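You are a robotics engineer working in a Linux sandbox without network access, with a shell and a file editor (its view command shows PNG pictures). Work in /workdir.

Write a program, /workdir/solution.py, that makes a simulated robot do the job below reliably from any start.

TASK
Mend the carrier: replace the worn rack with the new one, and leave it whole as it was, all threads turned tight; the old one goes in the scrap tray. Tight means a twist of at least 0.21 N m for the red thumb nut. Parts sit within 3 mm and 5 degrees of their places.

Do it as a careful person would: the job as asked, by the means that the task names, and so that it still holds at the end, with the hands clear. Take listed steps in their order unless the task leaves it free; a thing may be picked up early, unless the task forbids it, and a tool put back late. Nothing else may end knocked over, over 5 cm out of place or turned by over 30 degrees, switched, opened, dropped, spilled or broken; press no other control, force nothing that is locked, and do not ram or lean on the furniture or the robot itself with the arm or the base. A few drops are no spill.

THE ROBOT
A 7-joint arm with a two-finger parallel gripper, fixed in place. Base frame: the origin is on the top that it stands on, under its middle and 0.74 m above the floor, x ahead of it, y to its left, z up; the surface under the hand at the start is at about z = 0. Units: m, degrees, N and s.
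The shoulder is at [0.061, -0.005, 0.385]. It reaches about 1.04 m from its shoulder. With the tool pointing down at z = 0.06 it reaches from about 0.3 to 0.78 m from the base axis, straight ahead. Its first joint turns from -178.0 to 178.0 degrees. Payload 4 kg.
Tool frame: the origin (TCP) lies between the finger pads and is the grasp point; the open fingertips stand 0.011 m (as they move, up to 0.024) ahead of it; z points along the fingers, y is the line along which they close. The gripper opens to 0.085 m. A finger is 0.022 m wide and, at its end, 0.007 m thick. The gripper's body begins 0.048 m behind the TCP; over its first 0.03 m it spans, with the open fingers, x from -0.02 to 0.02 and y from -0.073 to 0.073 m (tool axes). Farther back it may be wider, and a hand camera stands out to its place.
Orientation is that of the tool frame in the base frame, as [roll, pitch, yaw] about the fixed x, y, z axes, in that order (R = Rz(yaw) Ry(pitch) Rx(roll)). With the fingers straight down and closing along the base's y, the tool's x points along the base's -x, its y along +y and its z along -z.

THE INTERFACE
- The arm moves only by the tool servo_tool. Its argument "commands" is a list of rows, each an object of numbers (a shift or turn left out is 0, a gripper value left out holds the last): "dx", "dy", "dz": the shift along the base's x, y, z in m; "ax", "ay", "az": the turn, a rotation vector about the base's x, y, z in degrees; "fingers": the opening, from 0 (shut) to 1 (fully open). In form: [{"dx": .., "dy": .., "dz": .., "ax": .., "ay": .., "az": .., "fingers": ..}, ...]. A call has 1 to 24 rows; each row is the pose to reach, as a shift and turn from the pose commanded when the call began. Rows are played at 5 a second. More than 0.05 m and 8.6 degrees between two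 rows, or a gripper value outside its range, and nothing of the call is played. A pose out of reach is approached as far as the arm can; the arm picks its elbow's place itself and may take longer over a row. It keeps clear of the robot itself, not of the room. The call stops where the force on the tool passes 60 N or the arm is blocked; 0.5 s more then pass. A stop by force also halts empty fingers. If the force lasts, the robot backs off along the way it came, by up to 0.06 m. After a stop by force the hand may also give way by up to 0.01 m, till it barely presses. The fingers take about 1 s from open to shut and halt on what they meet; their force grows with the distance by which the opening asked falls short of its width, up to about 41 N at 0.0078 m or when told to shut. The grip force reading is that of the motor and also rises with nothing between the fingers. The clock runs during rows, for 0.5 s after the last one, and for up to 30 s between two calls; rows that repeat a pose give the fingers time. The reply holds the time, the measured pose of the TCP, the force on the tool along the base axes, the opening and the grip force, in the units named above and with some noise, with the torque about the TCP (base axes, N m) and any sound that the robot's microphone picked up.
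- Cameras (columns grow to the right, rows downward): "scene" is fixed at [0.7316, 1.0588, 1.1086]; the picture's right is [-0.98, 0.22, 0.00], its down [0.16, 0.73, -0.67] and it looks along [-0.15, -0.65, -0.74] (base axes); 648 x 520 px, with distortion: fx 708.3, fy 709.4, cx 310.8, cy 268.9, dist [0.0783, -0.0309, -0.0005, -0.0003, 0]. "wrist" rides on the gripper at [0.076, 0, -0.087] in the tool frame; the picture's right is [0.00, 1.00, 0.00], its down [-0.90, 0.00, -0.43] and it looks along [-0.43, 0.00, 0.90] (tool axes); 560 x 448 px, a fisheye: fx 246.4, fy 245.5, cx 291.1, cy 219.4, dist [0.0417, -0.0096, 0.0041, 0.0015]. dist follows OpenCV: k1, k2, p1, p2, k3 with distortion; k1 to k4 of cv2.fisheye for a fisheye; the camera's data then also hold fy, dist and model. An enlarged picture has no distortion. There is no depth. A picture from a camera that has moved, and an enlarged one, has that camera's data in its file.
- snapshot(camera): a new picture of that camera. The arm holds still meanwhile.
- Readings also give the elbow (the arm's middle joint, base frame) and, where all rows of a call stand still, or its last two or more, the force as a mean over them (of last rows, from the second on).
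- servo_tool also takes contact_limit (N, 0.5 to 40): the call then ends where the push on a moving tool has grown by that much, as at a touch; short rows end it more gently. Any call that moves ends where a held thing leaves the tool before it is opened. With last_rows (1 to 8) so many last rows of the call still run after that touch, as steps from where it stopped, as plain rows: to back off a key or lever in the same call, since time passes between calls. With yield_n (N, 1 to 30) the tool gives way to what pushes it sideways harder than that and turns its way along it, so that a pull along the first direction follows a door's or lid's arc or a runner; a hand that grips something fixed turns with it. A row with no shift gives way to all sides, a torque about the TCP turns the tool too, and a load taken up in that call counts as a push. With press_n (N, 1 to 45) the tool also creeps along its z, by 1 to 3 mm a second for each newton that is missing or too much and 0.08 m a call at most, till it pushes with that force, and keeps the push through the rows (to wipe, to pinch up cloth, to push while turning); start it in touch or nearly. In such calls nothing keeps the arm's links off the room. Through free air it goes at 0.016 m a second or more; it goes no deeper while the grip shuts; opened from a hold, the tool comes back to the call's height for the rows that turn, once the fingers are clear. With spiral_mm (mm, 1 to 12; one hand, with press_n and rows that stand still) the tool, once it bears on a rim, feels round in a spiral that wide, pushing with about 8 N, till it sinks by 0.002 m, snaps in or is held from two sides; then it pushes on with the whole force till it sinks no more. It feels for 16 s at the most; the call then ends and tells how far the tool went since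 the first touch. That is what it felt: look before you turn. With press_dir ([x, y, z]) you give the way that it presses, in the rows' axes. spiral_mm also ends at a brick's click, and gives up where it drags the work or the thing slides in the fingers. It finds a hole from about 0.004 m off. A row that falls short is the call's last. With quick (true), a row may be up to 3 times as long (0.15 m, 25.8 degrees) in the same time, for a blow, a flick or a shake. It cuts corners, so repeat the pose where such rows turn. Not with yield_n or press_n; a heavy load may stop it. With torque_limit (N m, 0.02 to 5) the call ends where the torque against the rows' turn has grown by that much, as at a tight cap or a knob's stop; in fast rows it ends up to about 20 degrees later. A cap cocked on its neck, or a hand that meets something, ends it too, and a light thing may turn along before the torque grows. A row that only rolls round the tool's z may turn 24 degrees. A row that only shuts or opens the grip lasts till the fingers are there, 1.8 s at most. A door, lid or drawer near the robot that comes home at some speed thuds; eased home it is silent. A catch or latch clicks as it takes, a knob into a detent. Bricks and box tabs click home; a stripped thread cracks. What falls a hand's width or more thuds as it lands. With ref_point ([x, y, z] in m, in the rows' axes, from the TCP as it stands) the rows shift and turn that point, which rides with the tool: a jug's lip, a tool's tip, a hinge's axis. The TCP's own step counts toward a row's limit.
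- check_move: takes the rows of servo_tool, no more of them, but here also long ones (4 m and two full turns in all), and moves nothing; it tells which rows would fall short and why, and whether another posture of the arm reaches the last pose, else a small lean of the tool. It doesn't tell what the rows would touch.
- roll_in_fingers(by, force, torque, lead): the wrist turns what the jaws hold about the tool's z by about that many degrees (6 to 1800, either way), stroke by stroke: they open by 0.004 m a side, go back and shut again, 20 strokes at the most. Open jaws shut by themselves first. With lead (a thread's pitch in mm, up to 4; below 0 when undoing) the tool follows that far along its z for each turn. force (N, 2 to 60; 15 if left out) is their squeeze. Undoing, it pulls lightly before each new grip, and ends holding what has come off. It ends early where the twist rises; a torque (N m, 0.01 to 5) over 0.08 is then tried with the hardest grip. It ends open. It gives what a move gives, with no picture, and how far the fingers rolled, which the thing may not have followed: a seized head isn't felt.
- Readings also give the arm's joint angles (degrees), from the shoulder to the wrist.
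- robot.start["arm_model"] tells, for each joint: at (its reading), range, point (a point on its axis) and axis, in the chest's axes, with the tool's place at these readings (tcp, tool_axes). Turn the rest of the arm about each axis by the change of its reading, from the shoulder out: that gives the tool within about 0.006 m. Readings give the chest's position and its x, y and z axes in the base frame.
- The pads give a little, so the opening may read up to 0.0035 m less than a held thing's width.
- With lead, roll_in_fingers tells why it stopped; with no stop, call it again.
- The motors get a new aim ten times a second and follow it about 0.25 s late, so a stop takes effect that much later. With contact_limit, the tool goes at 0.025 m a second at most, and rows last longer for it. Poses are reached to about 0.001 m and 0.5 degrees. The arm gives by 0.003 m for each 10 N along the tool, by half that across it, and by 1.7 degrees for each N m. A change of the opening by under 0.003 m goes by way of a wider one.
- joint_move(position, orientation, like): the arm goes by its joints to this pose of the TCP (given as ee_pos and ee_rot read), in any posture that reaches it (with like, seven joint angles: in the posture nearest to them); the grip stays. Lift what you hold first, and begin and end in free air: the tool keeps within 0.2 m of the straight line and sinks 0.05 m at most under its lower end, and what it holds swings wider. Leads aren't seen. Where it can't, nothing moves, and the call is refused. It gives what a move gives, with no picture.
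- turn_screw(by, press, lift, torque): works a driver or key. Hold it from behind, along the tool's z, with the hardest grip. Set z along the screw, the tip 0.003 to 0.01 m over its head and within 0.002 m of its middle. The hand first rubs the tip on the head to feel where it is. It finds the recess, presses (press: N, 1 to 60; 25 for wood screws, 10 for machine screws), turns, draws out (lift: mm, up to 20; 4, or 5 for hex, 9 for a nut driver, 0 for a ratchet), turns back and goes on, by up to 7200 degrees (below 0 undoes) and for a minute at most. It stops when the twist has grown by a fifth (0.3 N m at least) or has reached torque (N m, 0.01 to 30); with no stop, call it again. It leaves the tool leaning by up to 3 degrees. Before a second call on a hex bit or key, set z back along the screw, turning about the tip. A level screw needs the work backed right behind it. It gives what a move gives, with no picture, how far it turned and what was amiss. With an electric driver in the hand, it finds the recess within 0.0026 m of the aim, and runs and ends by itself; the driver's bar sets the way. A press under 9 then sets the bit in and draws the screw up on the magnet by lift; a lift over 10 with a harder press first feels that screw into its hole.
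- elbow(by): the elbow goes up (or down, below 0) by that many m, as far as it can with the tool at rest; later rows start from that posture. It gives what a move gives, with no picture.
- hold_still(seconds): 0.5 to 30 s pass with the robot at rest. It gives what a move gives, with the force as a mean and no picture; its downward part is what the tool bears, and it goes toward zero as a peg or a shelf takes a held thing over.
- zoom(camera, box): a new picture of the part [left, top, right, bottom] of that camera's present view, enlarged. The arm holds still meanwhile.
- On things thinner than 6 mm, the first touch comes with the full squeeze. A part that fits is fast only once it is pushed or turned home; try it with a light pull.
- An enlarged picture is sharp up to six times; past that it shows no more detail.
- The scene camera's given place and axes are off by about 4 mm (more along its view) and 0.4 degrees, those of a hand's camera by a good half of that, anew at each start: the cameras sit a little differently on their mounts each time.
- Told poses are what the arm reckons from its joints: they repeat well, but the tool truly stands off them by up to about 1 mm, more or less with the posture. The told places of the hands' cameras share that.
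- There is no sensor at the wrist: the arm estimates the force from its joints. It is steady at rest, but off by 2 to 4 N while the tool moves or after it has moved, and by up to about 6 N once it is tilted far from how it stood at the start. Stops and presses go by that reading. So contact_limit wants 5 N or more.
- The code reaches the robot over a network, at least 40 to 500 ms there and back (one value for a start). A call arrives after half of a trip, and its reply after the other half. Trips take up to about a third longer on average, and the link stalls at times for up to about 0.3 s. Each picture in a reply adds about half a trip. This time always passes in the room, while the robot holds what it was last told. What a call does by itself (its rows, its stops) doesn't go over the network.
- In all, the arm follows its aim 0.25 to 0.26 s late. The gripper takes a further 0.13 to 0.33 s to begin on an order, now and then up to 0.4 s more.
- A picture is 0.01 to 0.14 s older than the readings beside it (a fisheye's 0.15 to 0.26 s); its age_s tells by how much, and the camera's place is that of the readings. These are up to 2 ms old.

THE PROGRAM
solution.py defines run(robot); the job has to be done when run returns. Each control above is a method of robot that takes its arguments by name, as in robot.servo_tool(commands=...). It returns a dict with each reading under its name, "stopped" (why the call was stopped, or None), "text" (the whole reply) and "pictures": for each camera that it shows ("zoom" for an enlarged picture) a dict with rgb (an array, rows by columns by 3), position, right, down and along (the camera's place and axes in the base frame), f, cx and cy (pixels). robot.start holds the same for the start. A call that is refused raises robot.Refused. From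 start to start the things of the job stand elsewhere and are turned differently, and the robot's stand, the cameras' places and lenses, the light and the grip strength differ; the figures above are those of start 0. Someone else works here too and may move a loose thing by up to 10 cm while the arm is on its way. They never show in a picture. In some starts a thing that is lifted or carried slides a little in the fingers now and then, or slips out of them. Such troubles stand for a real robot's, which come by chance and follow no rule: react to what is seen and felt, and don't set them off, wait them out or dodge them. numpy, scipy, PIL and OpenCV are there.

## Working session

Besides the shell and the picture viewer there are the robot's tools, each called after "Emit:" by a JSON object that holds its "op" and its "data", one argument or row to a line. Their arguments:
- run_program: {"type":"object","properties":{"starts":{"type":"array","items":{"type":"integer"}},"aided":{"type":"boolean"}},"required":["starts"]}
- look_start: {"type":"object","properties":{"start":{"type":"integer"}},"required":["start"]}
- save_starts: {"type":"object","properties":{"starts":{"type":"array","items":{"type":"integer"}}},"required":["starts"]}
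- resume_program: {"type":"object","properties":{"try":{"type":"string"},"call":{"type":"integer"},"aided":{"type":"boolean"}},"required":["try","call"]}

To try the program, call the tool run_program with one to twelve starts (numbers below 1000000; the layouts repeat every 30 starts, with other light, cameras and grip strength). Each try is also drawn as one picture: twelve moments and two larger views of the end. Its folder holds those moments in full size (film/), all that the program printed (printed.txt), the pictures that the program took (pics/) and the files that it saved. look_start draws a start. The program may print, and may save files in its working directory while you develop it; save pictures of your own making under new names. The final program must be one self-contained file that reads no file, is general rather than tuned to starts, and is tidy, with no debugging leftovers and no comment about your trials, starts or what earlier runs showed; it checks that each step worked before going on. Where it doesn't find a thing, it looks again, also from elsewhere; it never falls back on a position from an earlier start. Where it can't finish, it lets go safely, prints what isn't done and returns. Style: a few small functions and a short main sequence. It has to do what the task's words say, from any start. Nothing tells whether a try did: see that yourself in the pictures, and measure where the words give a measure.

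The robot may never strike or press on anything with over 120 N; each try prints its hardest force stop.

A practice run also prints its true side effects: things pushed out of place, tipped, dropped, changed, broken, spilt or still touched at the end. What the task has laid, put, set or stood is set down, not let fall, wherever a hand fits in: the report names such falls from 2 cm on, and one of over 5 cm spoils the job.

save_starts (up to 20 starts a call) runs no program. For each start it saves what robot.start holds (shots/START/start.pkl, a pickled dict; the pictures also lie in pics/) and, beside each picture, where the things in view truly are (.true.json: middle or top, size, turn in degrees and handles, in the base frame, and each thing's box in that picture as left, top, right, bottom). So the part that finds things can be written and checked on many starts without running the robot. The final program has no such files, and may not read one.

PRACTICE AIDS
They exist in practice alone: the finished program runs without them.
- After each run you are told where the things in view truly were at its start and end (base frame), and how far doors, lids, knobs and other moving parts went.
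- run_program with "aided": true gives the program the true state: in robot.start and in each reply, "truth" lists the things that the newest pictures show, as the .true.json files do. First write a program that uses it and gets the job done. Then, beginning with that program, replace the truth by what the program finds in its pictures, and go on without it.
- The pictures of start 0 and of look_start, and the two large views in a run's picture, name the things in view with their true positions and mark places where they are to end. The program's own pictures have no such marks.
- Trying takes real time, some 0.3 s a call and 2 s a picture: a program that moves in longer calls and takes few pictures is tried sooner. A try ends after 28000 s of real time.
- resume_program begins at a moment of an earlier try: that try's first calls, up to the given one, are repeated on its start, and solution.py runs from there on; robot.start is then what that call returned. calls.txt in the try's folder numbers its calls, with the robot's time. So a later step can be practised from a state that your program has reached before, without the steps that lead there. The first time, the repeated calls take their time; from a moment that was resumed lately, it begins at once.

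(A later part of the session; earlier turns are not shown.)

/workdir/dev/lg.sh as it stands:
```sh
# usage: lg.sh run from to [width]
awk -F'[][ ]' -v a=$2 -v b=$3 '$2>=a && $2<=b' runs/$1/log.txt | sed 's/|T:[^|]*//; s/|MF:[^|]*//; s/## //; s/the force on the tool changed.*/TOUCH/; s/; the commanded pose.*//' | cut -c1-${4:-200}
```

```bash
cd /workdir; sh dev/lg.sh 016_start19 245 322 | grep "PRINT\|located\|STEP\|TOUCH\|held " | cut -c1-170; echo; sh dev/lg.sh 016_start25 16 42 | grep -v servo | cut -c1-150; echo; sh dev/lg.sh 016_start27 135 200 | grep "PRINT\|located\|STEP\|TOUCH\|held \|in tray\|put down" | cut -c1-170; grep -h "in tray" runs/016*/log.txt
```

```text
[245 464s] PRINT Amiss: injected drop
[260 474s] located the near block 0 0 (309.8,192.1,0.0|0.00,0.00,13.80)
[260 474s] STEP put_on the near block 2
[263 476s] located the near block 0 0 (309.9,192.1,0.0|0.00,0.00,13.82)
[270 488s] servo 12 pos:[0.3096,0.1953,0.1151]|rot:[-179.7,0.0,-71.4]|F:[-1.4,1.2,1.0]|op:0.0|ff:29.7|q:[39.4,34.9,2.0,131.4,-4.3,13.5,-105.0]|stopped in row 2:the held t
[270 488s] PRINT Amiss: stopped in row 2: the held thing left the tool
[292 501s] located the near block 0 0 (432.8,183.3,0.0|0.00,0.00,-29.22)
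[292 501s] STEP put_on the near block 3
[302 507s] located the near block 0 0 (433.1,183.4,0.0|0.00,0.00,-29.31)
[305 516s] servo 8 pos:[0.4332,0.1831,0.0417]|rot:[179.8,0.0,-29.5]|F:[-0.3,0.7,3.8]|op:0.064|ff:0.0|q:[22.8,50.8,-4.6,112.3,12.2,17.5,-66.8]|stopped in row 8:TOUCH
[305 516s] PRINT Amiss: the fingers met something on the way to the near block
[306 518s] STEP put_on the near block 4
[316 520s] located the near block 0 0 (433.1,183.4,0.0|0.00,0.00,-29.24)
[319 530s] servo 8 pos:[0.4334,0.1828,0.0416]|rot:[179.9,0.0,-29.5]|F:[0.0,1.8,3.6]|op:0.064|ff:0.2|q:[23.1,50.8,-4.1,112.4,10.8,17.3,-65.5]|stopped in row 7:TOUCH
[319 530s] PRINT Amiss: the fingers met something on the way to the near block
[320 531s] STEP put_on the near block 5

[16 27s] fit6 red 0 0 (422.0,70.2,59.1|0.01,0.06,0.00) q=0.73 n=120 ERR [ 3.1 -1.8  1.1] yaw 0.0 tilt 0
[16 27s] mount [-3.9202  0.631   1.6438] [-0.0405  0.142   0.055 ] res 1.0
[16 27s] STEP locate the scrap tray 0
[17 27s] spot red 0 0 0.47 (378.8,-144.8,0.0|0.00,0.00,40.00)
[21 34s] spot red 0 0 0.99 (384.6,-139.2,0.0|0.00,0.00,44.00)
[21 34s] fit7 red 0 0 (385.8,-134.2,-5.7|0.00,0.00,44.82) q=0.54 n=94 ERR [-3.2 -0.2 -6.2] yaw -0.2 tilt 0
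[23 38s] spot red 0 0 0.2 None
[24 38s] spot red 0 0 0.2 None
[26 43s] spot red 0 0 0.2 None
[27 43s] spot red 0 0 0.2 None
[29 48s] spot red 0 0 0.2 None
[30 48s] spot red 0 0 0.2 None
[32 52s] spot red 0 0 0.2 None
[32 52s] PRINT Amiss: the scrap tray was not found
[32 52s] STEP locate the scrap tray 1
[33 52s] spot red 0 0 0.86 (381.1,-146.6,0.0|0.00,0.00,44.00)
[35 55s] spot red 0 0 0.99 (384.1,-138.2,0.0|0.00,0.00,44.00)
[35 55s] fit8 red 0 0 (386.2,-133.8,-5.5|0.00,0.00,44.88) q=0.56 n=94 ERR [-2.8  0.2 -6. ] yaw -0.1 tilt 0
[37 61s] arrive (-0.6,-0.3,-0.1|0.10,-0.10,0.08)
[38 61s] spot red 0 0 1.0 (386.1,-136.7,0.0|0.00,0.00,44.00)
[38 61s] fit9 red 0 0 (388.2,-135.5,-1.5|0.00,0.00,45.09) q=0.86 n=88 ERR [-0.8 -1.5 -2. ] yaw 0.1 tilt 0
[38 61s] located the scrap tray 0 0 (388.2,-135.5,0.0|0.00,0.00,45.09)
[38 61s] STEP bring_near the new rack 0
[39 61s] spot white 0 0 0.53 (631.9,124.6,0.0|0.00,0.00,54.00)
[42 66s] spot white 0 0 0.66 (638.5,137.1,0.0|0.00,0.00,54.00)
[42 66s] fit10 white 0 0 (635.0,132.4,3.0|0.00,0.00,53.63) q=0.83 n=303 ERR [1.  0.4 3. ] yaw -0.4 tilt 0

[136 364s] PRINT INJECT drop 6 11
[138 369s] PRINT Amiss: injected drop
[144 389s] located the worn rack 180 0 (642.4,342.2,21.8|6.48,-2.00,-0.76)
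[144 389s] STEP scrap the worn rack 1
[146 395s] located the scrap tray 0 0 (724.5,370.1,0.0|0.00,0.00,0.08)
[148 398s] located the worn rack 0 0 (639.8,339.8,23.1|0.35,8.02,-0.13)
[154 415s] PRINT INJECT drop 0 5
[156 419s] PRINT Amiss: injected drop
[162 430s] located the worn rack 0 0 (663.4,360.5,20.9|-0.49,7.06,-2.83)
[162 430s] STEP scrap the worn rack 2
[166 437s] located the scrap tray 0 0 (720.3,341.0,0.0|0.00,0.00,0.85)
[168 440s] located the worn rack 0 0 (663.5,360.9,21.1|-0.01,7.35,-2.91)
[176 455s] held the worn rack (31.9,-0.3,34.2|-0.24,-0.38,-0.76) 0.73
[178 460s] servo 9 pos:[0.6765,0.3403,0.0381]|rot:[179.9,-0.3,0.9]|F:[2.8,-0.4,-3.0]|op:0.034|ff:40.8|q:[26.1,79.2,-11.5,33.5,12.4,67.7,-32.1]|stopped in row 9:TOUCH
[178 460s] put down 0.10512925993349381
[182 465s] located the scrap tray 0 0 (716.4,325.3,0.0|0.00,0.00,-0.53)
[184 467s] located the worn rack 0 0 (709.3,341.5,0.0|0.00,0.00,1.36)
[184 467s] in tray [0.1517 0.0378 0.036 ]
[184 467s] STEP put_on the new rack 0
[187 474s] located the new rack 0 0 (21.0,383.9,0.0|0.00,0.00,153.70)
[195 490s] held the new rack (-35.0,0.4,27.8|0.18,-0.08,-0.34) 0.46
[198 497s] servo 10 pos:[0.4649,0.2441,0.0496]|rot:[180.0,-0.1,-0.3]|F:[2.6,-0.2,-1.5]|op:0.034|ff:40.8|q:[26.7,52.9,-6.5,101.1,11.7,26.6,-41.5]|stopped in row 10:TOUCH
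[200 500s] STEP put_on the near block 0
[170 366s] in tray [0.1555 0.0172 0.036 ]
[285 623s] in tray [0.1542 0.0176 0.036 ]
[195 421s] in tray [0.1556 0.0176 0.036 ]
[163 378s] in tray [0.1542 0.0192 0.036 ]
[159 365s] in tray [0.1553 0.0186 0.036 ]
[184 467s] in tray [0.1517 0.0378 0.036 ]
[146 332s] in tray [0.1539 0.0207 0.036 ]
[158 394s] in tray [0.1568 0.0173 0.036 ]
```

```bash
cd /workdir && wc -l dev/sol.py && sed -n 1,420p dev/sol.py
```

```text
1051 dev/sol.py
"""Mend the rack carrier: nuts and blocks off, worn rack to the tray, new rack on, all back and tight.

Lengths are in m and angles in degrees. A pose is a 4 x 4 matrix in the base frame; that of a
part has its origin in the middle of its foot and its x along its length.
"""
from collections import namedtuple
from contextlib import suppress
from dataclasses import dataclass
from itertools import product

import cv2
import numpy as np
from scipy.optimize import least_squares
from scipy.spatial import cKDTree
from scipy.spatial.transform import Rotation

# The robot
SHOULDER = np.array([0.06, 0.0, 0.385])
HAND_LENGTH, ARM_REACH, FULL_OPENING = 0.3095, 0.722, 0.085
PLATE = np.array([[-0.11, -0.14], [0.13, 0.22]])  # corners of its stand's plate, which overhangs the bench
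GRIP_HEIGHT = 0.0275  # TCP over the foot of a gripped part: the fingertips stay clear of what it rests on
CARRY_HEIGHT, LOOKOUT_HEIGHT = 0.115, 0.36

# The carrier
STUD_X, STUD_TOP, TOOTH_X = 0.1225, 0.071, 0.0335
RACK_SEAT, BLOCK_SEAT, NUT_SEAT, THREAD_END, TRAY_FLOOR = 0.022, 0.034, 0.058, 0.0657, 0.004
PITCH, STROKE, TIGHT = 0.00125, 280, 0.42
ATTEMPTS = 6
NUDGES = [(0, 0, 0), (0.0013, 0, 0), (-0.0013, 0, 0), (0, 0.0013, 0), (0, -0.0013, 0), (0, 0, 0.5), (0, 0, -0.5)]

X, Y, Z = np.eye(3)
ORIGIN = np.eye(4)


class Mishap(Exception):
    """A step went wrong and is worth trying anew."""


# ---------------------------------------------------------------- geometry

def turn(vector):
    return Rotation.from_rotvec(vector, degrees=True).as_matrix()


def turn_of(matrix):
    return Rotation.from_matrix(matrix[:3, :3]).as_rotvec(degrees=True)


def moved(pose, shift, rotation=(0, 0, 0)):
    """The pose shifted, and turned about its own origin, along the outer axes."""
    out = pose.copy()
    out[:3, :3], out[:3, 3] = turn(rotation) @ pose[:3, :3], pose[:3, 3] + shift
    return out


def pose_at(position, yaw=0.0):
    return moved(ORIGIN, position, yaw * Z)


def at_height(pose, z):
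    return moved(pose, (z - pose[2, 3]) * Z)


def placed(pose, points):
    return points @ pose[:3, :3].T + pose[:3, 3]


def yaw_of(pose):
    return np.degrees(np.arctan2(pose[1, 0], pose[0, 0]))


def bearing(pose):
    return np.degrees(np.arctan2(pose[1, 3], pose[0, 3] - SHOULDER[0]))


def radius(pose):
    return np.linalg.norm(pose[:2, 3] - SHOULDER[:2])


def apart(a, b):
    return np.linalg.norm(a[:2, 3] - b[:2, 3])


def wrapped(angle, period=360):
    return (angle + period / 2) % period - period / 2


def facing(pose, yaw, period):
    """Of the poses that a symmetric part cannot tell apart, the one whose yaw is nearest to this."""
    spin = yaw + wrapped(yaw_of(pose) - yaw, period) - yaw_of(pose)
    return pose @ pose_at(0, spin)


def hand_over(pose, height=GRIP_HEIGHT, offset=0.0, pitch=0.0):
    """The hand pointing down at a part, its camera on the part's +x side; a pitch lifts the camera."""
    return pose @ moved(ORIGIN, [offset, 0, height], 180 * X) @ moved(ORIGIN, 0, pitch * Y)


def tilt_of(tool):
    """The least turn that takes fingers that point down to where these point."""
    return np.degrees(np.cross(-Z, tool[:3, 2])) / np.sinc(np.arccos(min(-tool[2, 2], 1)) / np.pi)


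def plumb(tool):
    return moved(tool, 0, -tilt_of(tool))


def lean_needed(tool):
    """How much further the hand has to lean outward to get there."""
    fingers = turn(-np.outer(np.arange(41), turn(bearing(tool) * Z) @ Y)) @ tool[:3, 2]
    return np.count_nonzero(np.linalg.norm(tool[:3, 3] - HAND_LENGTH * fingers - SHOULDER, axis=1) > ARM_REACH)


def leaning(tool, lean=None):
    """The hand leant outward: by so much, or as far as it must."""
    return moved(tool, 0, -(lean or lean_needed(tool)) * turn(bearing(tool) * Z) @ Y)


def aloft(angle, distance, yaw):
    """The hand pointing down from over everything on the bench."""
    return hand_over(pose_at(SHOULDER * X + np.clip(distance, 0.43, 0.6) * turn(angle * Z) @ X, yaw), LOOKOUT_HEIGHT)


def off_plate(points):
    return np.min(np.linalg.norm(points[:, :2] - np.clip(points[:, :2], *PLATE), axis=1))


# ---------------------------------------------------------------- shapes
# An edge sample is four vectors: its point, its direction, and the normals of the two faces that
# meet there. It shows as an outline where just one of the two faces the camera.

def prism(profile, width, step):
    """Edges of a profile in x and z, listed clockwise, drawn out along y."""
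    corners = np.array([[x, 0, z] for x, z in profile], float)
    runs = np.roll(corners, -1, 0) - corners
    lengths = np.linalg.norm(runs, axis=1)
    runs /= lengths[:, None]
    faces, edges = np.cross(runs, Y), []
    for i, corner in enumerate(corners):
        for s in np.arange(step, lengths[i] - step / 2, step):
            edges += [[corner + s * runs[i] + side * width / 2, runs[i], faces[i], side] for side in (Y, -Y)]
        if faces[i - 1] @ runs[i] < 0:
            across = np.arange(step, width - step / 2, step) - width / 2
            edges += [[corner + y * Y, Y, faces[i - 1], faces[i]] for y in across]
    return np.array(edges)


def box(length, width, height, step):
    return prism([(-length / 2, 0), (-length / 2, height), (length / 2, height), (length / 2, 0)], width, step)


def spokes(count):
    return turn(np.outer(np.linspace(0, 360, count, endpoint=False), Z)) @ X


def circle(x, z, size, count):
    """A level circle that always shows."""
    return np.array([[[x, 0, z] + size * spoke, np.cross(Z, spoke), Z, -Z] for spoke in spokes(count)])


def disc(size, foot, top):
    edges = prism(size * spokes(24)[::-1, :2], top - foot, 0.0012) @ turn(90 * X).T
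    edges[:, 0] += (foot + top) / 2 * Z
    return edges


def rack_edges():
    half = [(22, 36), (45, 36), (67, 14), (89, 36), (100.5, 36), (100.5, 12), (144, 12), (144, 0)]
    profile = np.array([(-x, z) for x, z in half[::-1]] + [(0, 14)] + half) / 1000
    return np.vstack([prism(profile, 0.034, 0.003)] + [circle(x, 0.012, 0.0044, 24) for x in (-STUD_X, STUD_X)])


class Kind(namedtuple("Kind", "tint length width height period edges rounding roll pitch", defaults=(0, 0, 0))):
    """A part's colour and shape as it lies: on its foot, or tipped about its x or y."""

    @property
    def long(self):
        return self.length > 0.1

    def tipped(self, period, roll=0, pitch=0, edges=None):
        if edges is None:
            edges = self.edges[np.any(self.edges[:, 2] != -self.edges[:, 3], 1)]
        edges = edges @ turn([roll, pitch, 0]).T
        low, high = edges[:, 0].min(0), edges[:, 0].max(0)
        edges[:, 0] -= low + (high - low) * [0.5, 0.5, 0]
        return Kind(self.tint, *(high - low), period, edges, self.rounding, roll, pitch)

    def bulk(self, pose):
        """Points that fill it."""
        sizes = np.array([self.length, self.width, self.height])
        grid = np.meshgrid(*(np.linspace(0, size, int(size / 0.007) + 2) for size in sizes))
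        return placed(pose, np.stack(grid, -1).reshape(-1, 3) - sizes * [0.5, 0.5, 0])


NUT = Kind("red", 0.03, 0.03, 0.016, 1, np.vstack(
    [circle(0, 0.016, 0.01505, 60), circle(0, 0.0162, 0.00575, 36), circle(0, 0.0162, 0.0042, 24)]))
BLOCK = Kind("green", 0.042, 0.042, 0.024, 90, np.vstack(
    [box(0.042, 0.042, 0.024, 0.002), circle(0, 0.0225, 0.0045, 24)]), rounding=0.0028)
NEW_RACK = Kind("white", 0.288, 0.034, 0.036, 180, rack_edges())
WORN_RACK = NEW_RACK._replace(tint="yellow")
TRAY = Kind("red", 0.35, 0.11, 0.035, 180, box(0.35, 0.11, 0.035, 0.01))
BASE = Kind("white", 0.31, 0.05, RACK_SEAT, 180, None)
STUD = Kind("white", 0.008, 0.008, STUD_TOP, 1, None)


def ways_to_lie(kind):
    """How a thing may have come to rest, the likeliest first: as what, how high, and with what turns to try."""
    level = [(0, 0, 0)]
    if kind is TRAY:
        return [(kind, 0, level)]
    if kind.long:
        kinds = [kind] + [kind.tipped(180, roll) for roll in (90, -90, 180)]
        rests = [(0, 0), (RACK_SEAT, 0), (0.018, 7), (0.036, 14), (0.047, 10), (0.065, 0)]
        return [(lying, z, {(0, slope, 0), (0, -slope, 0)}) for (z, slope), lying in product(rests, kinds)]
    if kind is NUT:
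        knurl, all_round = disc(0.015, 0.006, 0.016), [(0, 0, yaw) for yaw in range(0, 360, 20)]
        underside = [circle(0, 0.006, 0.015, 60), circle(0, 0, 0.009, 48), circle(0, 0, 0.0042, 24)]
        kinds = [(kind, level), (kind.tipped(360, pitch=47, edges=np.vstack([knurl, kind.edges])), all_round),
                 (kind.tipped(360, pitch=90, edges=np.vstack([knurl, disc(0.009, 0, 0.006)])), all_round),
                 (kind.tipped(1, pitch=180, edges=np.vstack([knurl, *underside])), level)]
    else:
        kinds = [(kind, level), (kind.tipped(180, 90), level)]
    return [(lying, z, turns) for z, (lying, turns) in product((0, BLOCK_SEAT, NUT_SEAT, THREAD_END), kinds)]


def hull(opening):
    """Points on the outside of the hand, in the tool frame."""
    fingers = [(0.011, opening / 2 + 0.007, 0.02), (0.011, opening / 2 + 0.012, 0), (0.02, opening / 2 + 0.03, -0.025)]
    body = [(0.02, 0.073, -0.048), (0.055, 0.065, -0.085)] + [(0.055, 0.055, z) for z in (-0.11, -0.135, -0.16, -0.19)]
    points = [(a * x, b * y, z) for (x, y, z), a, b in product(fingers, (-1, 0, 1), (-1, 1))]
    points += [(x * spoke[0], y * spoke[1], z) for (x, y, z), spoke in product(body, spokes(16))]
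    return np.array(points + [(0.1, y, -0.075) for y in (-0.025, 0, 0.025)])


@dataclass(eq=False)
class Thing:
    name: str
    upright: Kind
    pose: np.ndarray = None
    seat: np.ndarray = None  # its place on the carrier

    def __post_init__(self):
        self.kind = self.upright

    def on_carrier(self):
        return self.pose is not None and self.pose[2, 3] > 0.01

    def on_stud(self):
        return self.on_carrier() and apart(self.pose, self.seat) < 0.004


# ---------------------------------------------------------------- pictures

def project(pic, points):
    axes = np.array([pic["right"], pic["down"], pic["along"]])
    x, y, z = np.moveaxis((points - pic["position"]) @ axes.T, -1, 0)
    d = pic.get("dist")
    if pic.get("model") == "fisheye":
        r = np.hypot(x, y) + 1e-12
        t = np.minimum(np.arctan2(r, z), 1.5)
        k = t * (1 + d[0] * t**2 + d[1] * t**4 + d[2] * t**6 + d[3] * t**8) / r
        x, y = x * k, y * k
    else:
        x, y = x / np.maximum(z, 1e-3), y / np.maximum(z, 1e-3)
        if d is not None:
            r = np.minimum(x * x + y * y, 1.0)
            k = 1 + d[0] * r + d[1] * r**2 + d[4] * r**3
            x, y = (x * k + 2 * d[2] * x * y + d[3] * (r + 2 * x * x),
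                    y * k + 2 * d[3] * x * y + d[2] * (r + 2 * y * y))
    return np.stack([pic["cx"] + pic["f"] * x, pic["cy"] + pic.get("fy", pic["f"]) * y], -1)


def pixels_per_metre(pic, points):
    return pic["f"] / np.linalg.norm(points - pic["position"], axis=-1)


def sample(image, pixels):
    pixels = np.clip(pixels, -9, 9999).astype(np.float32)
    return cv2.remap(image, pixels[..., 0], pixels[..., 1], cv2.INTER_LINEAR)


def tinted(pic, tint, known=()):
    """How much of a colour each pixel has, from 0 to 1, but for those round the known points."""
    rgb = cv2.GaussianBlur(pic["rgb"].astype(np.float32), (0, 0), 0.7) + 8
    level = rgb.mean(2)
    grey = (np.ptp(rgb, axis=2) < 0.3 * level) & (level > 55) & (level < 200)
    cast = np.median(rgb[grey] / level[grey, None], 0) if grey.any() else 1.0
    r, g, b = np.moveaxis(rgb / cast**0.8, -1, 0)
    share = {"red": (r - np.maximum(g, b)) / r * 5 - 0.6,
             "green": (g - np.maximum(r, b)) / g * 8 - 0.3,
             "yellow": np.minimum((g - b) / g * 5 - 0.5, 1.5 - np.abs(r / g - 1.12) * 5),
             "white": np.log(rgb.min(2) / 263) * 1.3 + 1}[tint]
    share = np.clip(share, 0, 1).astype(np.float32)
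    for points in known:
        for (u, v), scale in zip(project(pic, points), pixels_per_metre(pic, points)):
            cv2.circle(share, (round(u), round(v)), int(0.006 * scale) + 3, 0, -1)
    return share


def spot(pic, share, kind, around, span):
    """The rough pose of the best patch of a kind's size near a pose, or None."""
    cell = max(span / 150, 0.002)
    middle = int(span / cell)
    steps = np.arange(-middle, middle + 1) * cell
    x, y = np.meshgrid(steps, steps)
    plan = sample(share, project(pic, around[:3, 3] + np.dstack([x, y, 0 * x + 0.6 * kind.height])))
    nearness = 1 - 0.3 * np.hypot(x, y) / span
    length, width, band = kind.length / cell, kind.width / cell, 0.008 / cell + 1
    gap = band + 0.1 * width
    best, found = 0.2, None
    for yaw in range(0, min(kind.period, 180), 2):
        turned = cv2.warpAffine(plan, cv2.getRotationMatrix2D((middle, middle), yaw, 1), plan.shape)
        inside, sides, ends = (cv2.blur(turned, (int(a) | 1, int(b) | 1))
                               for a, b in ((length, width), (length, band), (band, width)))
        beside = ([np.roll(sides, way * round(width / 2 + gap), 0) for way in (-1, 1)]
                  + [np.roll(ends, way * round(length / 2 + gap), 1) for way in (-1, 1)])
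        score = (inside - 0.7 * np.max(beside, 0) - 0.3 * np.mean(beside, 0)) * nearness
        row, column = np.unravel_index(np.argmax(score), score.shape)
        if score[row, column] > best:
            best = score[row, column]
            found = pose_at(around[:3, 3] + turn(yaw * Z) @ [steps[column], steps[row], 0], yaw)
    log('spot', kind.tint, kind.roll, kind.pitch, round(float(best), 2), show(found))  # DEBUG
    return found


def outline(pic, kind, pose):
    """The edge samples that show: their points on the part, their pixels and their normals there."""
    points, runs, first, second = np.moveaxis(kind.edges, 1, 0)
    view = placed(np.linalg.inv(pose), np.array(pic["position"])) - points
    out = np.cross(runs, view)
    out *= np.sign(np.sum(out * (first + second), 1, keepdims=True)) / np.linalg.norm(out, axis=1, keepdims=True)
    points = points + kind.rounding * (out - first - second)
    pixels = project(pic, placed(pose, points))
    shows = np.sum(view * first, 1) * np.sum(view * second, 1) < 0
    shows &= np.all((pixels > 4) & (pixels < np.array(pic["rgb"].shape[1::-1]) - 5), 1)
    runs = project(pic, placed(pose, points + 1e-4 * runs)) - pixels
    normals = runs[:, ::-1] * [1, -1] / (np.linalg.norm(runs, axis=1, keepdims=True) + 1e-12)
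    return points[shows], pixels[shows], normals[shows]


def contrast(pic, pixels, normals, blur):
    image = cv2.GaussianBlur(pic["rgb"].astype(np.float32), (0, 0), blur)
    return np.linalg.norm(sample(image, pixels + blur * normals) - sample(image, pixels - blur * normals), axis=-1)


def slide(pic, kind, pose, axes, reach=0.009):
    """The pose shifted along two axes to where its outline lies best on the picture's edges."""
    points, _, normals = outline(pic, kind, pose)
    if len(points) < 20:
        return pose
    shifts = np.array(list(product(np.linspace(-reach, reach, 31), repeat=2))) @ np.array(axes)
    pixels = project(pic, placed(pose, points) + shifts[:, None])
    edge = contrast(pic, pixels, normals, max(1.0, pixels_per_metre(pic, pose[:3, 3]) * reach / 20))
    return moved(pose, shifts[np.argmax(np.mean(edge / (edge + 30), 1))])


def edge_gaps(pic, pixels, normals, span):
    """How far along each normal the picture's edge lies, and how far that can be trusted."""
    offsets = np.linspace(-span, span, 41)
    edge = contrast(pic, pixels[:, None] + offsets[:, None] * normals[:, None], normals[:, None], 0.8)
    peak = offsets[np.argmax(edge * np.exp(-0.5 * (offsets / span) ** 2), 1)]
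    edge *= np.abs(offsets - peak[:, None]) < 1.5
    mass = np.maximum(edge - 0.6 * edge.max(1, keepdims=True), 0) + 1e-9
    return mass @ offsets / mass.sum(1), np.clip((edge.max(1) - 8) / 20, 0, 1)


def fit(pic, kind, rough, leeway, axes=(X, Y)):
    """The pose that lays the outline on the picture's edges, and the share of it that then agrees.

    leeway is how far it may stray: three shifts and three turns along its own axes.
    """
    def trial(change):
        return guess @ moved(ORIGIN, *(change * leeway).reshape(2, 3))

    def misses(change):
        return np.sum((project(pic, placed(trial(change), points)) - pixels) * normals, 1) - gaps

    guess = slide(pic, kind, rough, axes)
    change, scale = np.zeros(6), pixels_per_metre(pic, guess[:3, 3])
    for span in np.geomspace(max(scale * (0.001 + 0.015 * kind.length), 3), 2.5, 6):
        points, pixels, normals = outline(pic, kind, trial(change))
        if len(points) < 20:
            return guess, 0.0
        gaps, trust = edge_gaps(pic, pixels, normals, span)
        change = least_squares(lambda c: np.r_[misses(c) * trust, 0.3 * c], change, loss="cauchy", f_scale=span / 5).x
    agrees = (np.abs(misses(change)) < 0.7 + 0.00015 * scale) & (trust > 0.3)
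    log_fit(pic, kind, trial(change), pixels, agrees, change * leeway)  # DEBUG
    return trial(change), np.mean(agrees)


RESTING = np.array([0.003, 0.003, 0.0005, 0, 0, 3])
PERCHED = np.array([0.003, 0.003, 0.003, 2, 2, 3])
ON_STUD = np.array([0.003, 0.003, 0.003, 0.1, 0.1, 0.1])
GRIPPED = np.array([0.003, 0.001, 0.003, 0.5, 3, 0.3])


# ---------------------------------------------------------------- the hand

class Hand:
    """The arm's moves in poses, and its camera."""

    def __init__(self, robot):
        self.robot = robot
        self.take_in(robot.start)
        self.lens = self.carried(robot.start["pictures"]["wrist"], np.linalg.inv(self.pose))
        self.mount = ORIGIN  # how the camera sits off its told place, in the tool frame
        self.cruise = CARRY_HEIGHT

    def take_in(self, reply):
        self.reply, self.joints, self.pose = reply, reply["joint angles"], pose_at(reply["ee_pos"])
        self.pose[:3, :3] = Rotation.from_euler("xyz", reply["ee_rot"], degrees=True).as_matrix()
        self.aim = self.pose

    def call(self, control, **arguments):
        try:
            self.take_in(getattr(self.robot, control)(**arguments))
        except self.robot.Refused as why:
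            raise Mishap(f"{control} was refused: {why}") from why

    def play(self, poses, opening=None, row=0, **limits):
```

```bash
cd /workdir && sed -n 420,800p dev/sol.py
```

```text
    def play(self, poses, opening=None, row=0, **limits):
        """One call through these poses, with a new opening from some row on; returns whether it touched."""
        steps = [np.r_[pose[:3, 3] - self.aim[:3, 3], turn_of(pose[:3, :3] @ self.aim[:3, :3].T)] for pose in poses]
        rows = [dict(zip(("dx", "dy", "dz", "ax", "ay", "az"), step.tolist())) for step in steps]
        if opening is not None:
            rows[row]["fingers"] = min(opening / FULL_OPENING, 1.0)
        self.call("servo_tool", commands=rows, **limits)
        stopped = self.reply["stopped"]
        if stopped and not (limits and "force" in stopped):
            raise Mishap(stopped)
        if "out of reach" not in self.reply["text"]:
            self.aim = at_height(poses[-1], self.pose[2, 3]) if stopped else poses[-1]
        elif np.abs(self.pose - poses[-1]).max(0) @ [0.1, 0, 0, 1] > 0.005:
            raise Mishap("a pose was out of reach")
        return bool(stopped)

    def heading(self):
        """How far the wrist has wound the camera anticlockwise from pointing outward."""
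        wrist = self.joints[4] + self.joints[6]
        return wrist + wrapped(yaw_of(plumb(self.aim)) - bearing(self.aim) - wrist)

    def path(self, goal, pace):
        """Poses on the straight way to the goal, turning the way that leaves the wrist least wound.

        The hand's lean goes round with it while it holds something, so that this stays level.
        """
        start, shift = plumb(self.aim), (goal - self.aim)[:3, 3]
        spin = wrapped(yaw_of(plumb(goal)) - yaw_of(start))
        if abs(self.heading() + spin + bearing(start) - bearing(goal)) > 185 and abs(spin) > 10:
            spin -= 360 * np.sign(self.heading() + spin)
        along = spin * Z * (self.reply["finger_force"] > 10)
        tilt, change = tilt_of(self.aim), turn(-along) @ tilt_of(goal) - tilt_of(self.aim)
        swing = abs(spin) * (1 + np.radians(np.linalg.norm(tilt) / 2)) + np.linalg.norm(change)
        count = int(max(np.linalg.norm(shift) / pace, swing / 8)) + 1
        return [moved(moved(start, shift * part, spin * part * Z), 0, turn(along * part) @ (tilt + change * part))
                for part in np.arange(1, count + 1) / count]

    def move(self, goal, pace=0.035, settle=0, opening=None):
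        poses = self.path(goal, pace) + [goal] * settle
        for first in range(0, len(poses), 24):
            self.play(poses[first:first + 24], opening)

    def arrive(self, goal, opening=None):
        """A move through free air that makes up for any way the arm has given at earlier touches."""
        self.move(goal, settle=2, opening=opening)
        log('arrive', show(np.linalg.inv(goal) @ self.pose))  # DEBUG
        if np.linalg.norm(self.reply["ft_force"]) > 12:
            raise Mishap("the hand has met something")
        if np.linalg.norm((self.pose - goal)[:3, 3]) > 0.0018 or np.linalg.norm(turn_of(goal.T @ self.pose)) > 0.8:
            self.aim = self.pose
            self.move(goal, settle=2)

    def rise(self, z=0.0, pace=0.035):
        if self.aim[2, 3] < max(z, self.cruise) - 0.004:
            self.move(leaning(at_height(self.aim, max(z, self.cruise))), pace)

    def survey(self, angle, distance=0.5):
        """Up, and to a lookout in this direction."""
        self.rise()
        if self.aim[2, 3] < LOOKOUT_HEIGHT - 0.01:
            self.move(aloft(bearing(self.aim), radius(self.aim), yaw_of(self.aim)))
        self.move(aloft(angle, distance, angle), settle=2)

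    def travel(self, goal, opening=None):
        """Up, across and down to the goal."""
        self.rise()
        if self.aim[2, 3] > LOOKOUT_HEIGHT - 0.05:
            self.move(aloft(bearing(goal), radius(goal), yaw_of(goal)), opening=opening)
        if goal[2, 3] < self.cruise - 0.005:
            self.move(at_height(goal, self.cruise), opening=opening)
        self.arrive(goal, opening)

    def hone(self, goal):
        """Ease down to the goal, and make up for what friction in the joints leaves of the way."""
        self.move(moved(goal, 0.002 * Z), pace=0.005, settle=2)
        log('hone', show(np.linalg.inv(goal) @ self.pose))  # DEBUG
        shift = (goal - self.pose)[:3, 3] * [1, 1, 0] - 0.002 * Z
        self.move(moved(self.aim, shift, wrapped(yaw_of(goal) - yaw_of(self.pose)) * Z), settle=2)

    def lower(self, z, force=6):
        """Down to this height or to the first touch; returns whether it touched."""
        if self.play(self.path(at_height(self.aim, z), 0.006)[:24], contact_limit=force):
            return True
        held_up = self.pose[2, 3] > self.aim[2, 3] + 0.003
        if held_up:
            self.move(at_height(self.aim, self.pose[2, 3]))
        return held_up

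    def roll(self, heading):
        """Poses that turn the hand about its own axis to this heading."""
        angle = heading - self.heading()
        count = int(abs(angle) / 23.5) + 1
        return [moved(self.aim, 0, angle * (i + 1) / count * Z) for i in range(count)]

    def straighten(self):
        """Unwind the arm if its elbow has swung far aside or its wrist has turned over."""
        if abs(self.joints[2]) > 70 or abs(self.joints[4]) > 90:
            with suppress(Mishap):
                self.rise(LOOKOUT_HEIGHT - 0.06)
            if self.pose[2, 3] < CARRY_HEIGHT + 0.03:
                raise Mishap("the arm is wound up and cannot rise")
            goal = aloft(bearing(self.aim), 0.5, bearing(self.aim))
            self.call("joint_move", position=goal[:3, 3].tolist(), orientation=[180, 0, yaw_of(goal)],
                      like=[bearing(goal), 30, 0, 80, 0, 70, 0])

    def grip(self, opening):
        self.play([self.aim], opening)

    def holds(self, kind):
        return abs(self.reply["opening"] - kind.width - 0.001) < 0.0055 and self.reply["finger_force"] > 10

    @staticmethod
    def carried(pic, pose):
        """The picture with its camera moved by this pose."""
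        axes = {axis: pose[:3, :3] @ pic[axis] for axis in ("right", "down", "along")}
        return {**pic, **axes, "position": placed(pose, np.array(pic["position"]))}

    def look(self, kind=None, pose=None):
        """A picture from the hand; an enlarged one if it is of a small part."""
        if kind is None or kind.long:
            pic = self.robot.snapshot(camera="wrist")["pictures"]["wrist"]
        else:
            lens = self.carried(self.lens, self.pose @ self.mount)
            size, centre = np.array(lens["rgb"].shape[1::-1]), placed(pose, 0.7 * kind.height * Z)
            half = size / size[1] * np.clip(pixels_per_metre(lens, centre) * (0.7 * kind.length + 0.007), 38, 150)
            middle = np.clip(project(lens, centre), half, size - half)
            pic = self.robot.zoom(camera="wrist", box=np.r_[middle - half, middle + half].tolist())["pictures"]["zoom"]
        return self.carried(pic, self.pose @ self.mount @ np.linalg.inv(self.pose))


# ---------------------------------------------------------------- finding things

class Job:
    """What is known of the bench."""

    def __init__(self, robot):
        self.robot, self.hand = robot, Hand(robot)
        self.carrier = None  # the rack's seat, x pointing away from the robot
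        self.nuts = [Thing(f"the {end} nut", NUT) for end in ("near", "far")]
        self.blocks = [Thing(f"the {end} block", BLOCK) for end in ("near", "far")]
        self.worn, self.new = Thing("the worn rack", WORN_RACK), Thing("the new rack", NEW_RACK)
        self.tray = Thing("the scrap tray", TRAY)
        self.held = None  # pose of the gripped part in the tool frame

    def others(self, thing, tint=None):
        """Points that fill everything else whose place is known, or just what has this colour."""
        things = self.nuts + self.blocks + [self.worn, self.new, self.tray]
        known = [(t.kind, t.pose) for t in things if t is not thing and t.pose is not None]
        if self.carrier is not None:
            known += [(BASE, at_height(self.carrier, 0))] + [(STUD, at_height(nut.seat, 0)) for nut in self.nuts]
        return [kind.bulk(pose) for kind, pose in known if tint in (None, kind.tint)]

    def room(self, thing):
        """A measure of how near any of some points comes to the other things."""
        tree = cKDTree(np.vstack(self.others(thing)))
        return lambda points: min(tree.query(points, distance_upper_bound=0.08)[0].min(), 0.08)


def wide_views(job):
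    """Pictures of the bench, from ever new places."""
    for angle in (30, 65, 0, -30):
        yield job.robot.snapshot(camera="scene")["pictures"]["scene"]
        job.hand.survey(angle)
        yield job.hand.look()


def sight_nut(hand, guess):
    pose, agreement = fit(hand.look(NUT, guess), NUT, guess, ON_STUD)
    if agreement < 0.45:
        raise Mishap("no nut to be seen on the stud")
    return pose


def calibrate(hand, sights):
    """Work out how the camera sits from sightings of two nuts; returns where each sighting puts its nut."""
    def tops(unknown):
        mount = moved(ORIGIN, unknown[:3], unknown[3:6])
        mount[:3, 3] += hand.lens["position"] - mount[:3, :3] @ hand.lens["position"]
        return mount, np.array([placed(tool @ mount, top) for _, tool, top in sights])

    def misses(unknown):
        out = [unknown[:3] / 0.003, unknown[3:6] / 0.3]
        for (index, tool, _), top in zip(sights, tops(unknown)[1]):
            miss = top - [*unknown[6 + 2 * index:8 + 2 * index], NUT_SEAT + NUT.height]
            ray = top - placed(tool, hand.lens["position"])
            out.append((miss - 0.7 * ray * (miss @ ray) / (ray @ ray)) / 0.00025)
        return np.concatenate(out)

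    start = np.r_[np.zeros(6), tops(np.zeros(6))[1][:2, :2].ravel()]
    solution = least_squares(misses, start, x_scale=[0.001] * 3 + [0.1] * 3 + [0.001] * 4)
    log('mount', solution.x[:3] * 1000, solution.x[3:6], 'res', np.abs(solution.fun[6:]).max().round(1))  # DEBUG
    if np.abs(solution.fun[6:]).max() > 5:
        raise Mishap("the sightings of the nuts disagree")
    hand.mount, seen = tops(solution.x)
    return seen


def measure_carrier(job, rough):
    """Sight the two nuts from several poses, and set the places of all parts by them."""
    hand = job.hand
    hand.travel(hand_over(rough, 0.14, TOOTH_X), opening=FULL_OPENING)
    hand.mount, sights = ORIGIN, []
    pic = hand.look()
    nuts = [spot(pic, tinted(pic, NUT.tint), NUT, at_height(rough @ pose_at(x * X), NUT_SEAT), 0.06) for x in (-STUD_X, STUD_X)]
    if any(nut is None for nut in nuts) or abs(apart(*nuts) - 2 * STUD_X) > 0.015:
        raise Mishap("the rack that was seen is not on the carrier")
    for index, spin in ((0, None), (1, None), (1, 0), (0, 0), (0, 100), (0, -100)):
        if spin is not None:
            hand.move(hand_over(pose_at(nuts[index][:3, 3], yaw_of(rough) + spin), 0.047), settle=3)
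        seen = sight_nut(hand, nuts[index])
        sights.append((index, hand.pose, placed(np.linalg.inv(hand.pose) @ seen, NUT.height * Z)))
        nuts[index] = pose_at([*seen[:2, 3], NUT_SEAT])
    near, far, over_far, over_near = calibrate(hand, sights)[:4, :2]
    yaw = np.degrees(np.arctan2(*(far - near)[::-1]))
    job.carrier = job.worn.pose = job.worn.seat = job.new.seat = pose_at([*(near + far) / 2, RACK_SEAT], yaw)
    for stud, nut, block, outward in zip((over_near, over_far), job.nuts, job.blocks, (-X, X)):
        nut.pose = nut.seat = pose_at([*stud, NUT_SEAT], yaw)
        block.pose = block.seat = pose_at([*stud, BLOCK_SEAT], yaw) @ pose_at(0.0007 * outward)  # clear of the rack's step


def find_carrier(job, rack):
    """Find the carrier by its worn rack."""
    job.hand.survey(28)
    for pic in wide_views(job):
        rough = spot(pic, tinted(pic, rack.kind.tint), rack.kind._replace(length=0.2), pose_at([0.42, 0.15, RACK_SEAT]), 0.65)
        if rough is not None and lean_needed(hand_over(rough)) == 0 and off_plate(rack.kind.bulk(rough)) > 0.03:
            try:
                return measure_carrier(job, facing(rough, bearing(rough), 180))
            except Mishap as why:
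                print("Looking again:", why)
    raise Mishap("the carrier was not found")


def measure(job, thing, near):
    """How and where a thing lies near a pose, seen from where the hand is; None if it isn't there."""
    wide, best, found = job.hand.look(), 0.55, None
    share = tinted(wide, thing.kind.tint, job.others(thing, thing.kind.tint))
    for kind, level, turns in ways_to_lie(thing.upright):
        rough = spot(wide, share, kind, at_height(near, level), 0.3)
        if rough is None or (level and not kind.long and apart(rough, job.carrier) > 0.17):
            continue
        rough = facing(rough, bearing(rough) if kind.long else yaw_of(job.carrier), kind.period)
        pic = wide if kind.long else job.hand.look(kind, rough)
        for attitude in turns:
            pose, agreement = fit(pic, kind, rough @ moved(ORIGIN, 0, attitude), PERCHED if level else RESTING)
            if agreement > best:
                best, found = agreement, (kind, pose if level else at_height(pose, 0))
        if best > (0.72 if kind.long else 0.82):
            break
    return found


def inspect(job, thing, pose):
    """Measure a thing from close by, following it if it lies elsewhere; None if it isn't there."""
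    for _ in range(3):
        if off_plate(pose[None, :3, 3]) < 0.02 or lean_needed(hand_over(pose)) > 35:
            return None
        below = pose_at([*pose[:2, 3], 0], yaw_of(pose))
        view = hand_over(below, 0.2, TOOTH_X) if thing.kind.long else hand_over(below, CARRY_HEIGHT + pose[2, 3] / 2)
        job.hand.travel(leaning(view), opening=FULL_OPENING)
        found = measure(job, thing, below)
        if found is None or apart(found[1], pose) < 0.03:
            return found
        pose = found[1]


def search(job, thing):
    """The places where a thing may lie: where it was last, then wherever it shows from high up."""
    if thing.pose is not None:
        yield thing.pose
    known = job.others(thing, thing.kind.tint)
    for pic in wide_views(job):
        rough = spot(pic, tinted(pic, thing.kind.tint, known), thing.upright, pose_at([0.42, 0.15, 0]), 0.65)
        if rough is not None:
            job.hand.survey(bearing(rough), radius(rough) - 0.03)
            found = measure(job, thing, rough)
            if found:
                yield found[1]
            known.append(thing.upright.bulk(rough))


def locate(job, thing):
    """Measure how and where a loose thing lies now."""
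    for rough in search(job, thing):
        found = inspect(job, thing, rough)
        if found:
            thing.kind, thing.pose = found
            log('located', thing.name, thing.kind.roll, thing.kind.pitch, show(thing.pose))  # DEBUG
            return
    raise Mishap(f"{thing.name} was not found")


def free_place(job, thing, hand_at):
    """The nearest place by the carrier with room for the thing and the hand, which hand_at puts there."""
    back = np.sign((np.linalg.inv(job.carrier) @ job.tray.pose)[1, 3])
    room, hand = job.room(thing), hull(thing.kind.width + 0.022)
    body = thing.kind.bulk(ORIGIN)[::7]

    def cost(place):
        tool = hand_at(place)
        points = placed(tool @ job.held, body)
        wrist = radius(tool @ pose_at(-HAND_LENGTH * Z))
        lack = max(0.045 - room(points), 0.025 - room(placed(tool, hand)), 0.1 - off_plate(points),
                   0.3 - wrist, max(wrist, radius(tool)) - 0.65, 0)
        return apart(tool, job.hand.pose) + 20 * lack

    grid = product(np.arange(-0.26, 0.27, 0.02), back * np.arange(-0.25, 0.12, 0.02))
    return min((at_height(job.carrier @ pose_at([x, y, 0]), 0) for x, y in grid), key=cost)


# ---------------------------------------------------------------- handling

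def note_hold(job, kind, pose):
    """Keep how the gripped part sits: the pads leave it free to slide and to pitch."""
    held = np.linalg.inv(job.hand.pose) @ pose
    pitch = np.arctan2(-held[0, 2], -held[2, 2])
    shows = abs(pitch) * kind.length > 0.0015
    job.held = moved(hand_over(ORIGIN, 0), held[:3, 3], np.degrees(pitch) * shows * Y)
    job.hand.cruise = CARRY_HEIGHT + max(kind.bulk(job.held)[:, 2].max() - GRIP_HEIGHT, 0)


def check_hold(job, thing):
    """Measure how the thing sits in the fingers now."""
    hand = job.hand
    if not hand.holds(thing.kind):
        raise Mishap(f"{thing.name} is not in the fingers")
    guess = hand.pose @ job.held
    pose, agreement = fit(hand.look(thing.kind, guess), thing.kind, guess, GRIPPED, (hand.pose[:3, 0], Z))
    log('held', thing.name, show(np.linalg.inv(hand.pose) @ pose @ hand_over(ORIGIN, 0)), round(agreement, 2))  # DEBUG
    if agreement < 0.3:
        raise Mishap(f"{thing.name} cannot be made out in the fingers")
    note_hold(job, thing.kind, pose)


def grips(kind):
    """Poses of the hand on a part, the handiest first."""
    height = max(GRIP_HEIGHT, (kind.height + 0.005) * bool(kind.roll))
    if kind.long:
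        return [hand_over(ORIGIN, height, offset) for offset in (TOOTH_X, -TOOTH_X)]
    spins = sorted((spin for spin in range(-165, 181, 15) if spin % kind.period == 0), key=abs)
    return [hand_over(pose_at(0, spin), height, pitch=pitch) for pitch, spin in product([-25] * (kind.pitch >= 90) + [0], spins)]


def close_on(job, thing, choices):
    """Come down round the thing, with the first grip that has room and stays level, and shut the fingers."""
    hand, opening, room = job.hand, thing.kind.width + 0.022, job.room(thing)
    tools = [leaning(thing.pose @ grip) for grip in choices]
    merits = np.array([min(room(placed(tool, hull(opening))), 0.012) - 0.05 * abs(tool[2, 1]) for tool in tools])
    tool = tools[np.argmax(merits > merits.max() - 0.002)]
    axes = thing.pose[:3, :3].T @ tool[:3, :3]
    tool = moved(tool, (0.035 * abs(axes[2, 1]) + 0.011 * abs(axes[2, 0]) - 0.024 * (1 + axes[2, 2])) * Z
                 - 0.018 * thing.pose[:3, :2] @ axes[:2, 2])
    hand.travel(moved(tool, 0.045 * Z), opening=opening)
    if hand.lower(tool[2, 3]) and hand.pose[2, 3] > tool[2, 3] + 0.002:
        raise Mishap(f"the fingers met something on the way to {thing.name}")
    hand.move(tool)
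    hand.grip(0)
    if not hand.holds(thing.kind):
        hand.grip(opening)
        raise Mishap(f"the fingers missed {thing.name}")


def pick_up(job, thing, choices=None):
    """Grip a thing as it lies and lift it, drawing it out first if it lies under the robot's plate."""
    hand = job.hand
    close_on(job, thing, choices or grips(thing.kind))
    note_hold(job, thing.kind, thing.pose)
    job.held[1, 3] = 0  # the pads have centred it
    away = turn(bearing(thing.pose) * Z) @ X
    out = next(d for d in np.arange(0, 0.5, 0.01) if off_plate(thing.kind.bulk(thing.pose) + d * away) > 0.015)
    if out:
        hand.move(moved(hand.aim, 0.01 * Z))
        hand.move(moved(hand.aim, out * away), pace=0.015)
    hand.rise(pace=0.008 if thing.on_carrier() else 0.025)


def let_go(job, thing, pose):
    """Open the fingers and draw the hand back."""
    hand = job.hand
    hand.grip(thing.kind.width + 0.012)
    thing.pose, job.held, hand.cruise = pose, None, CARRY_HEIGHT
```

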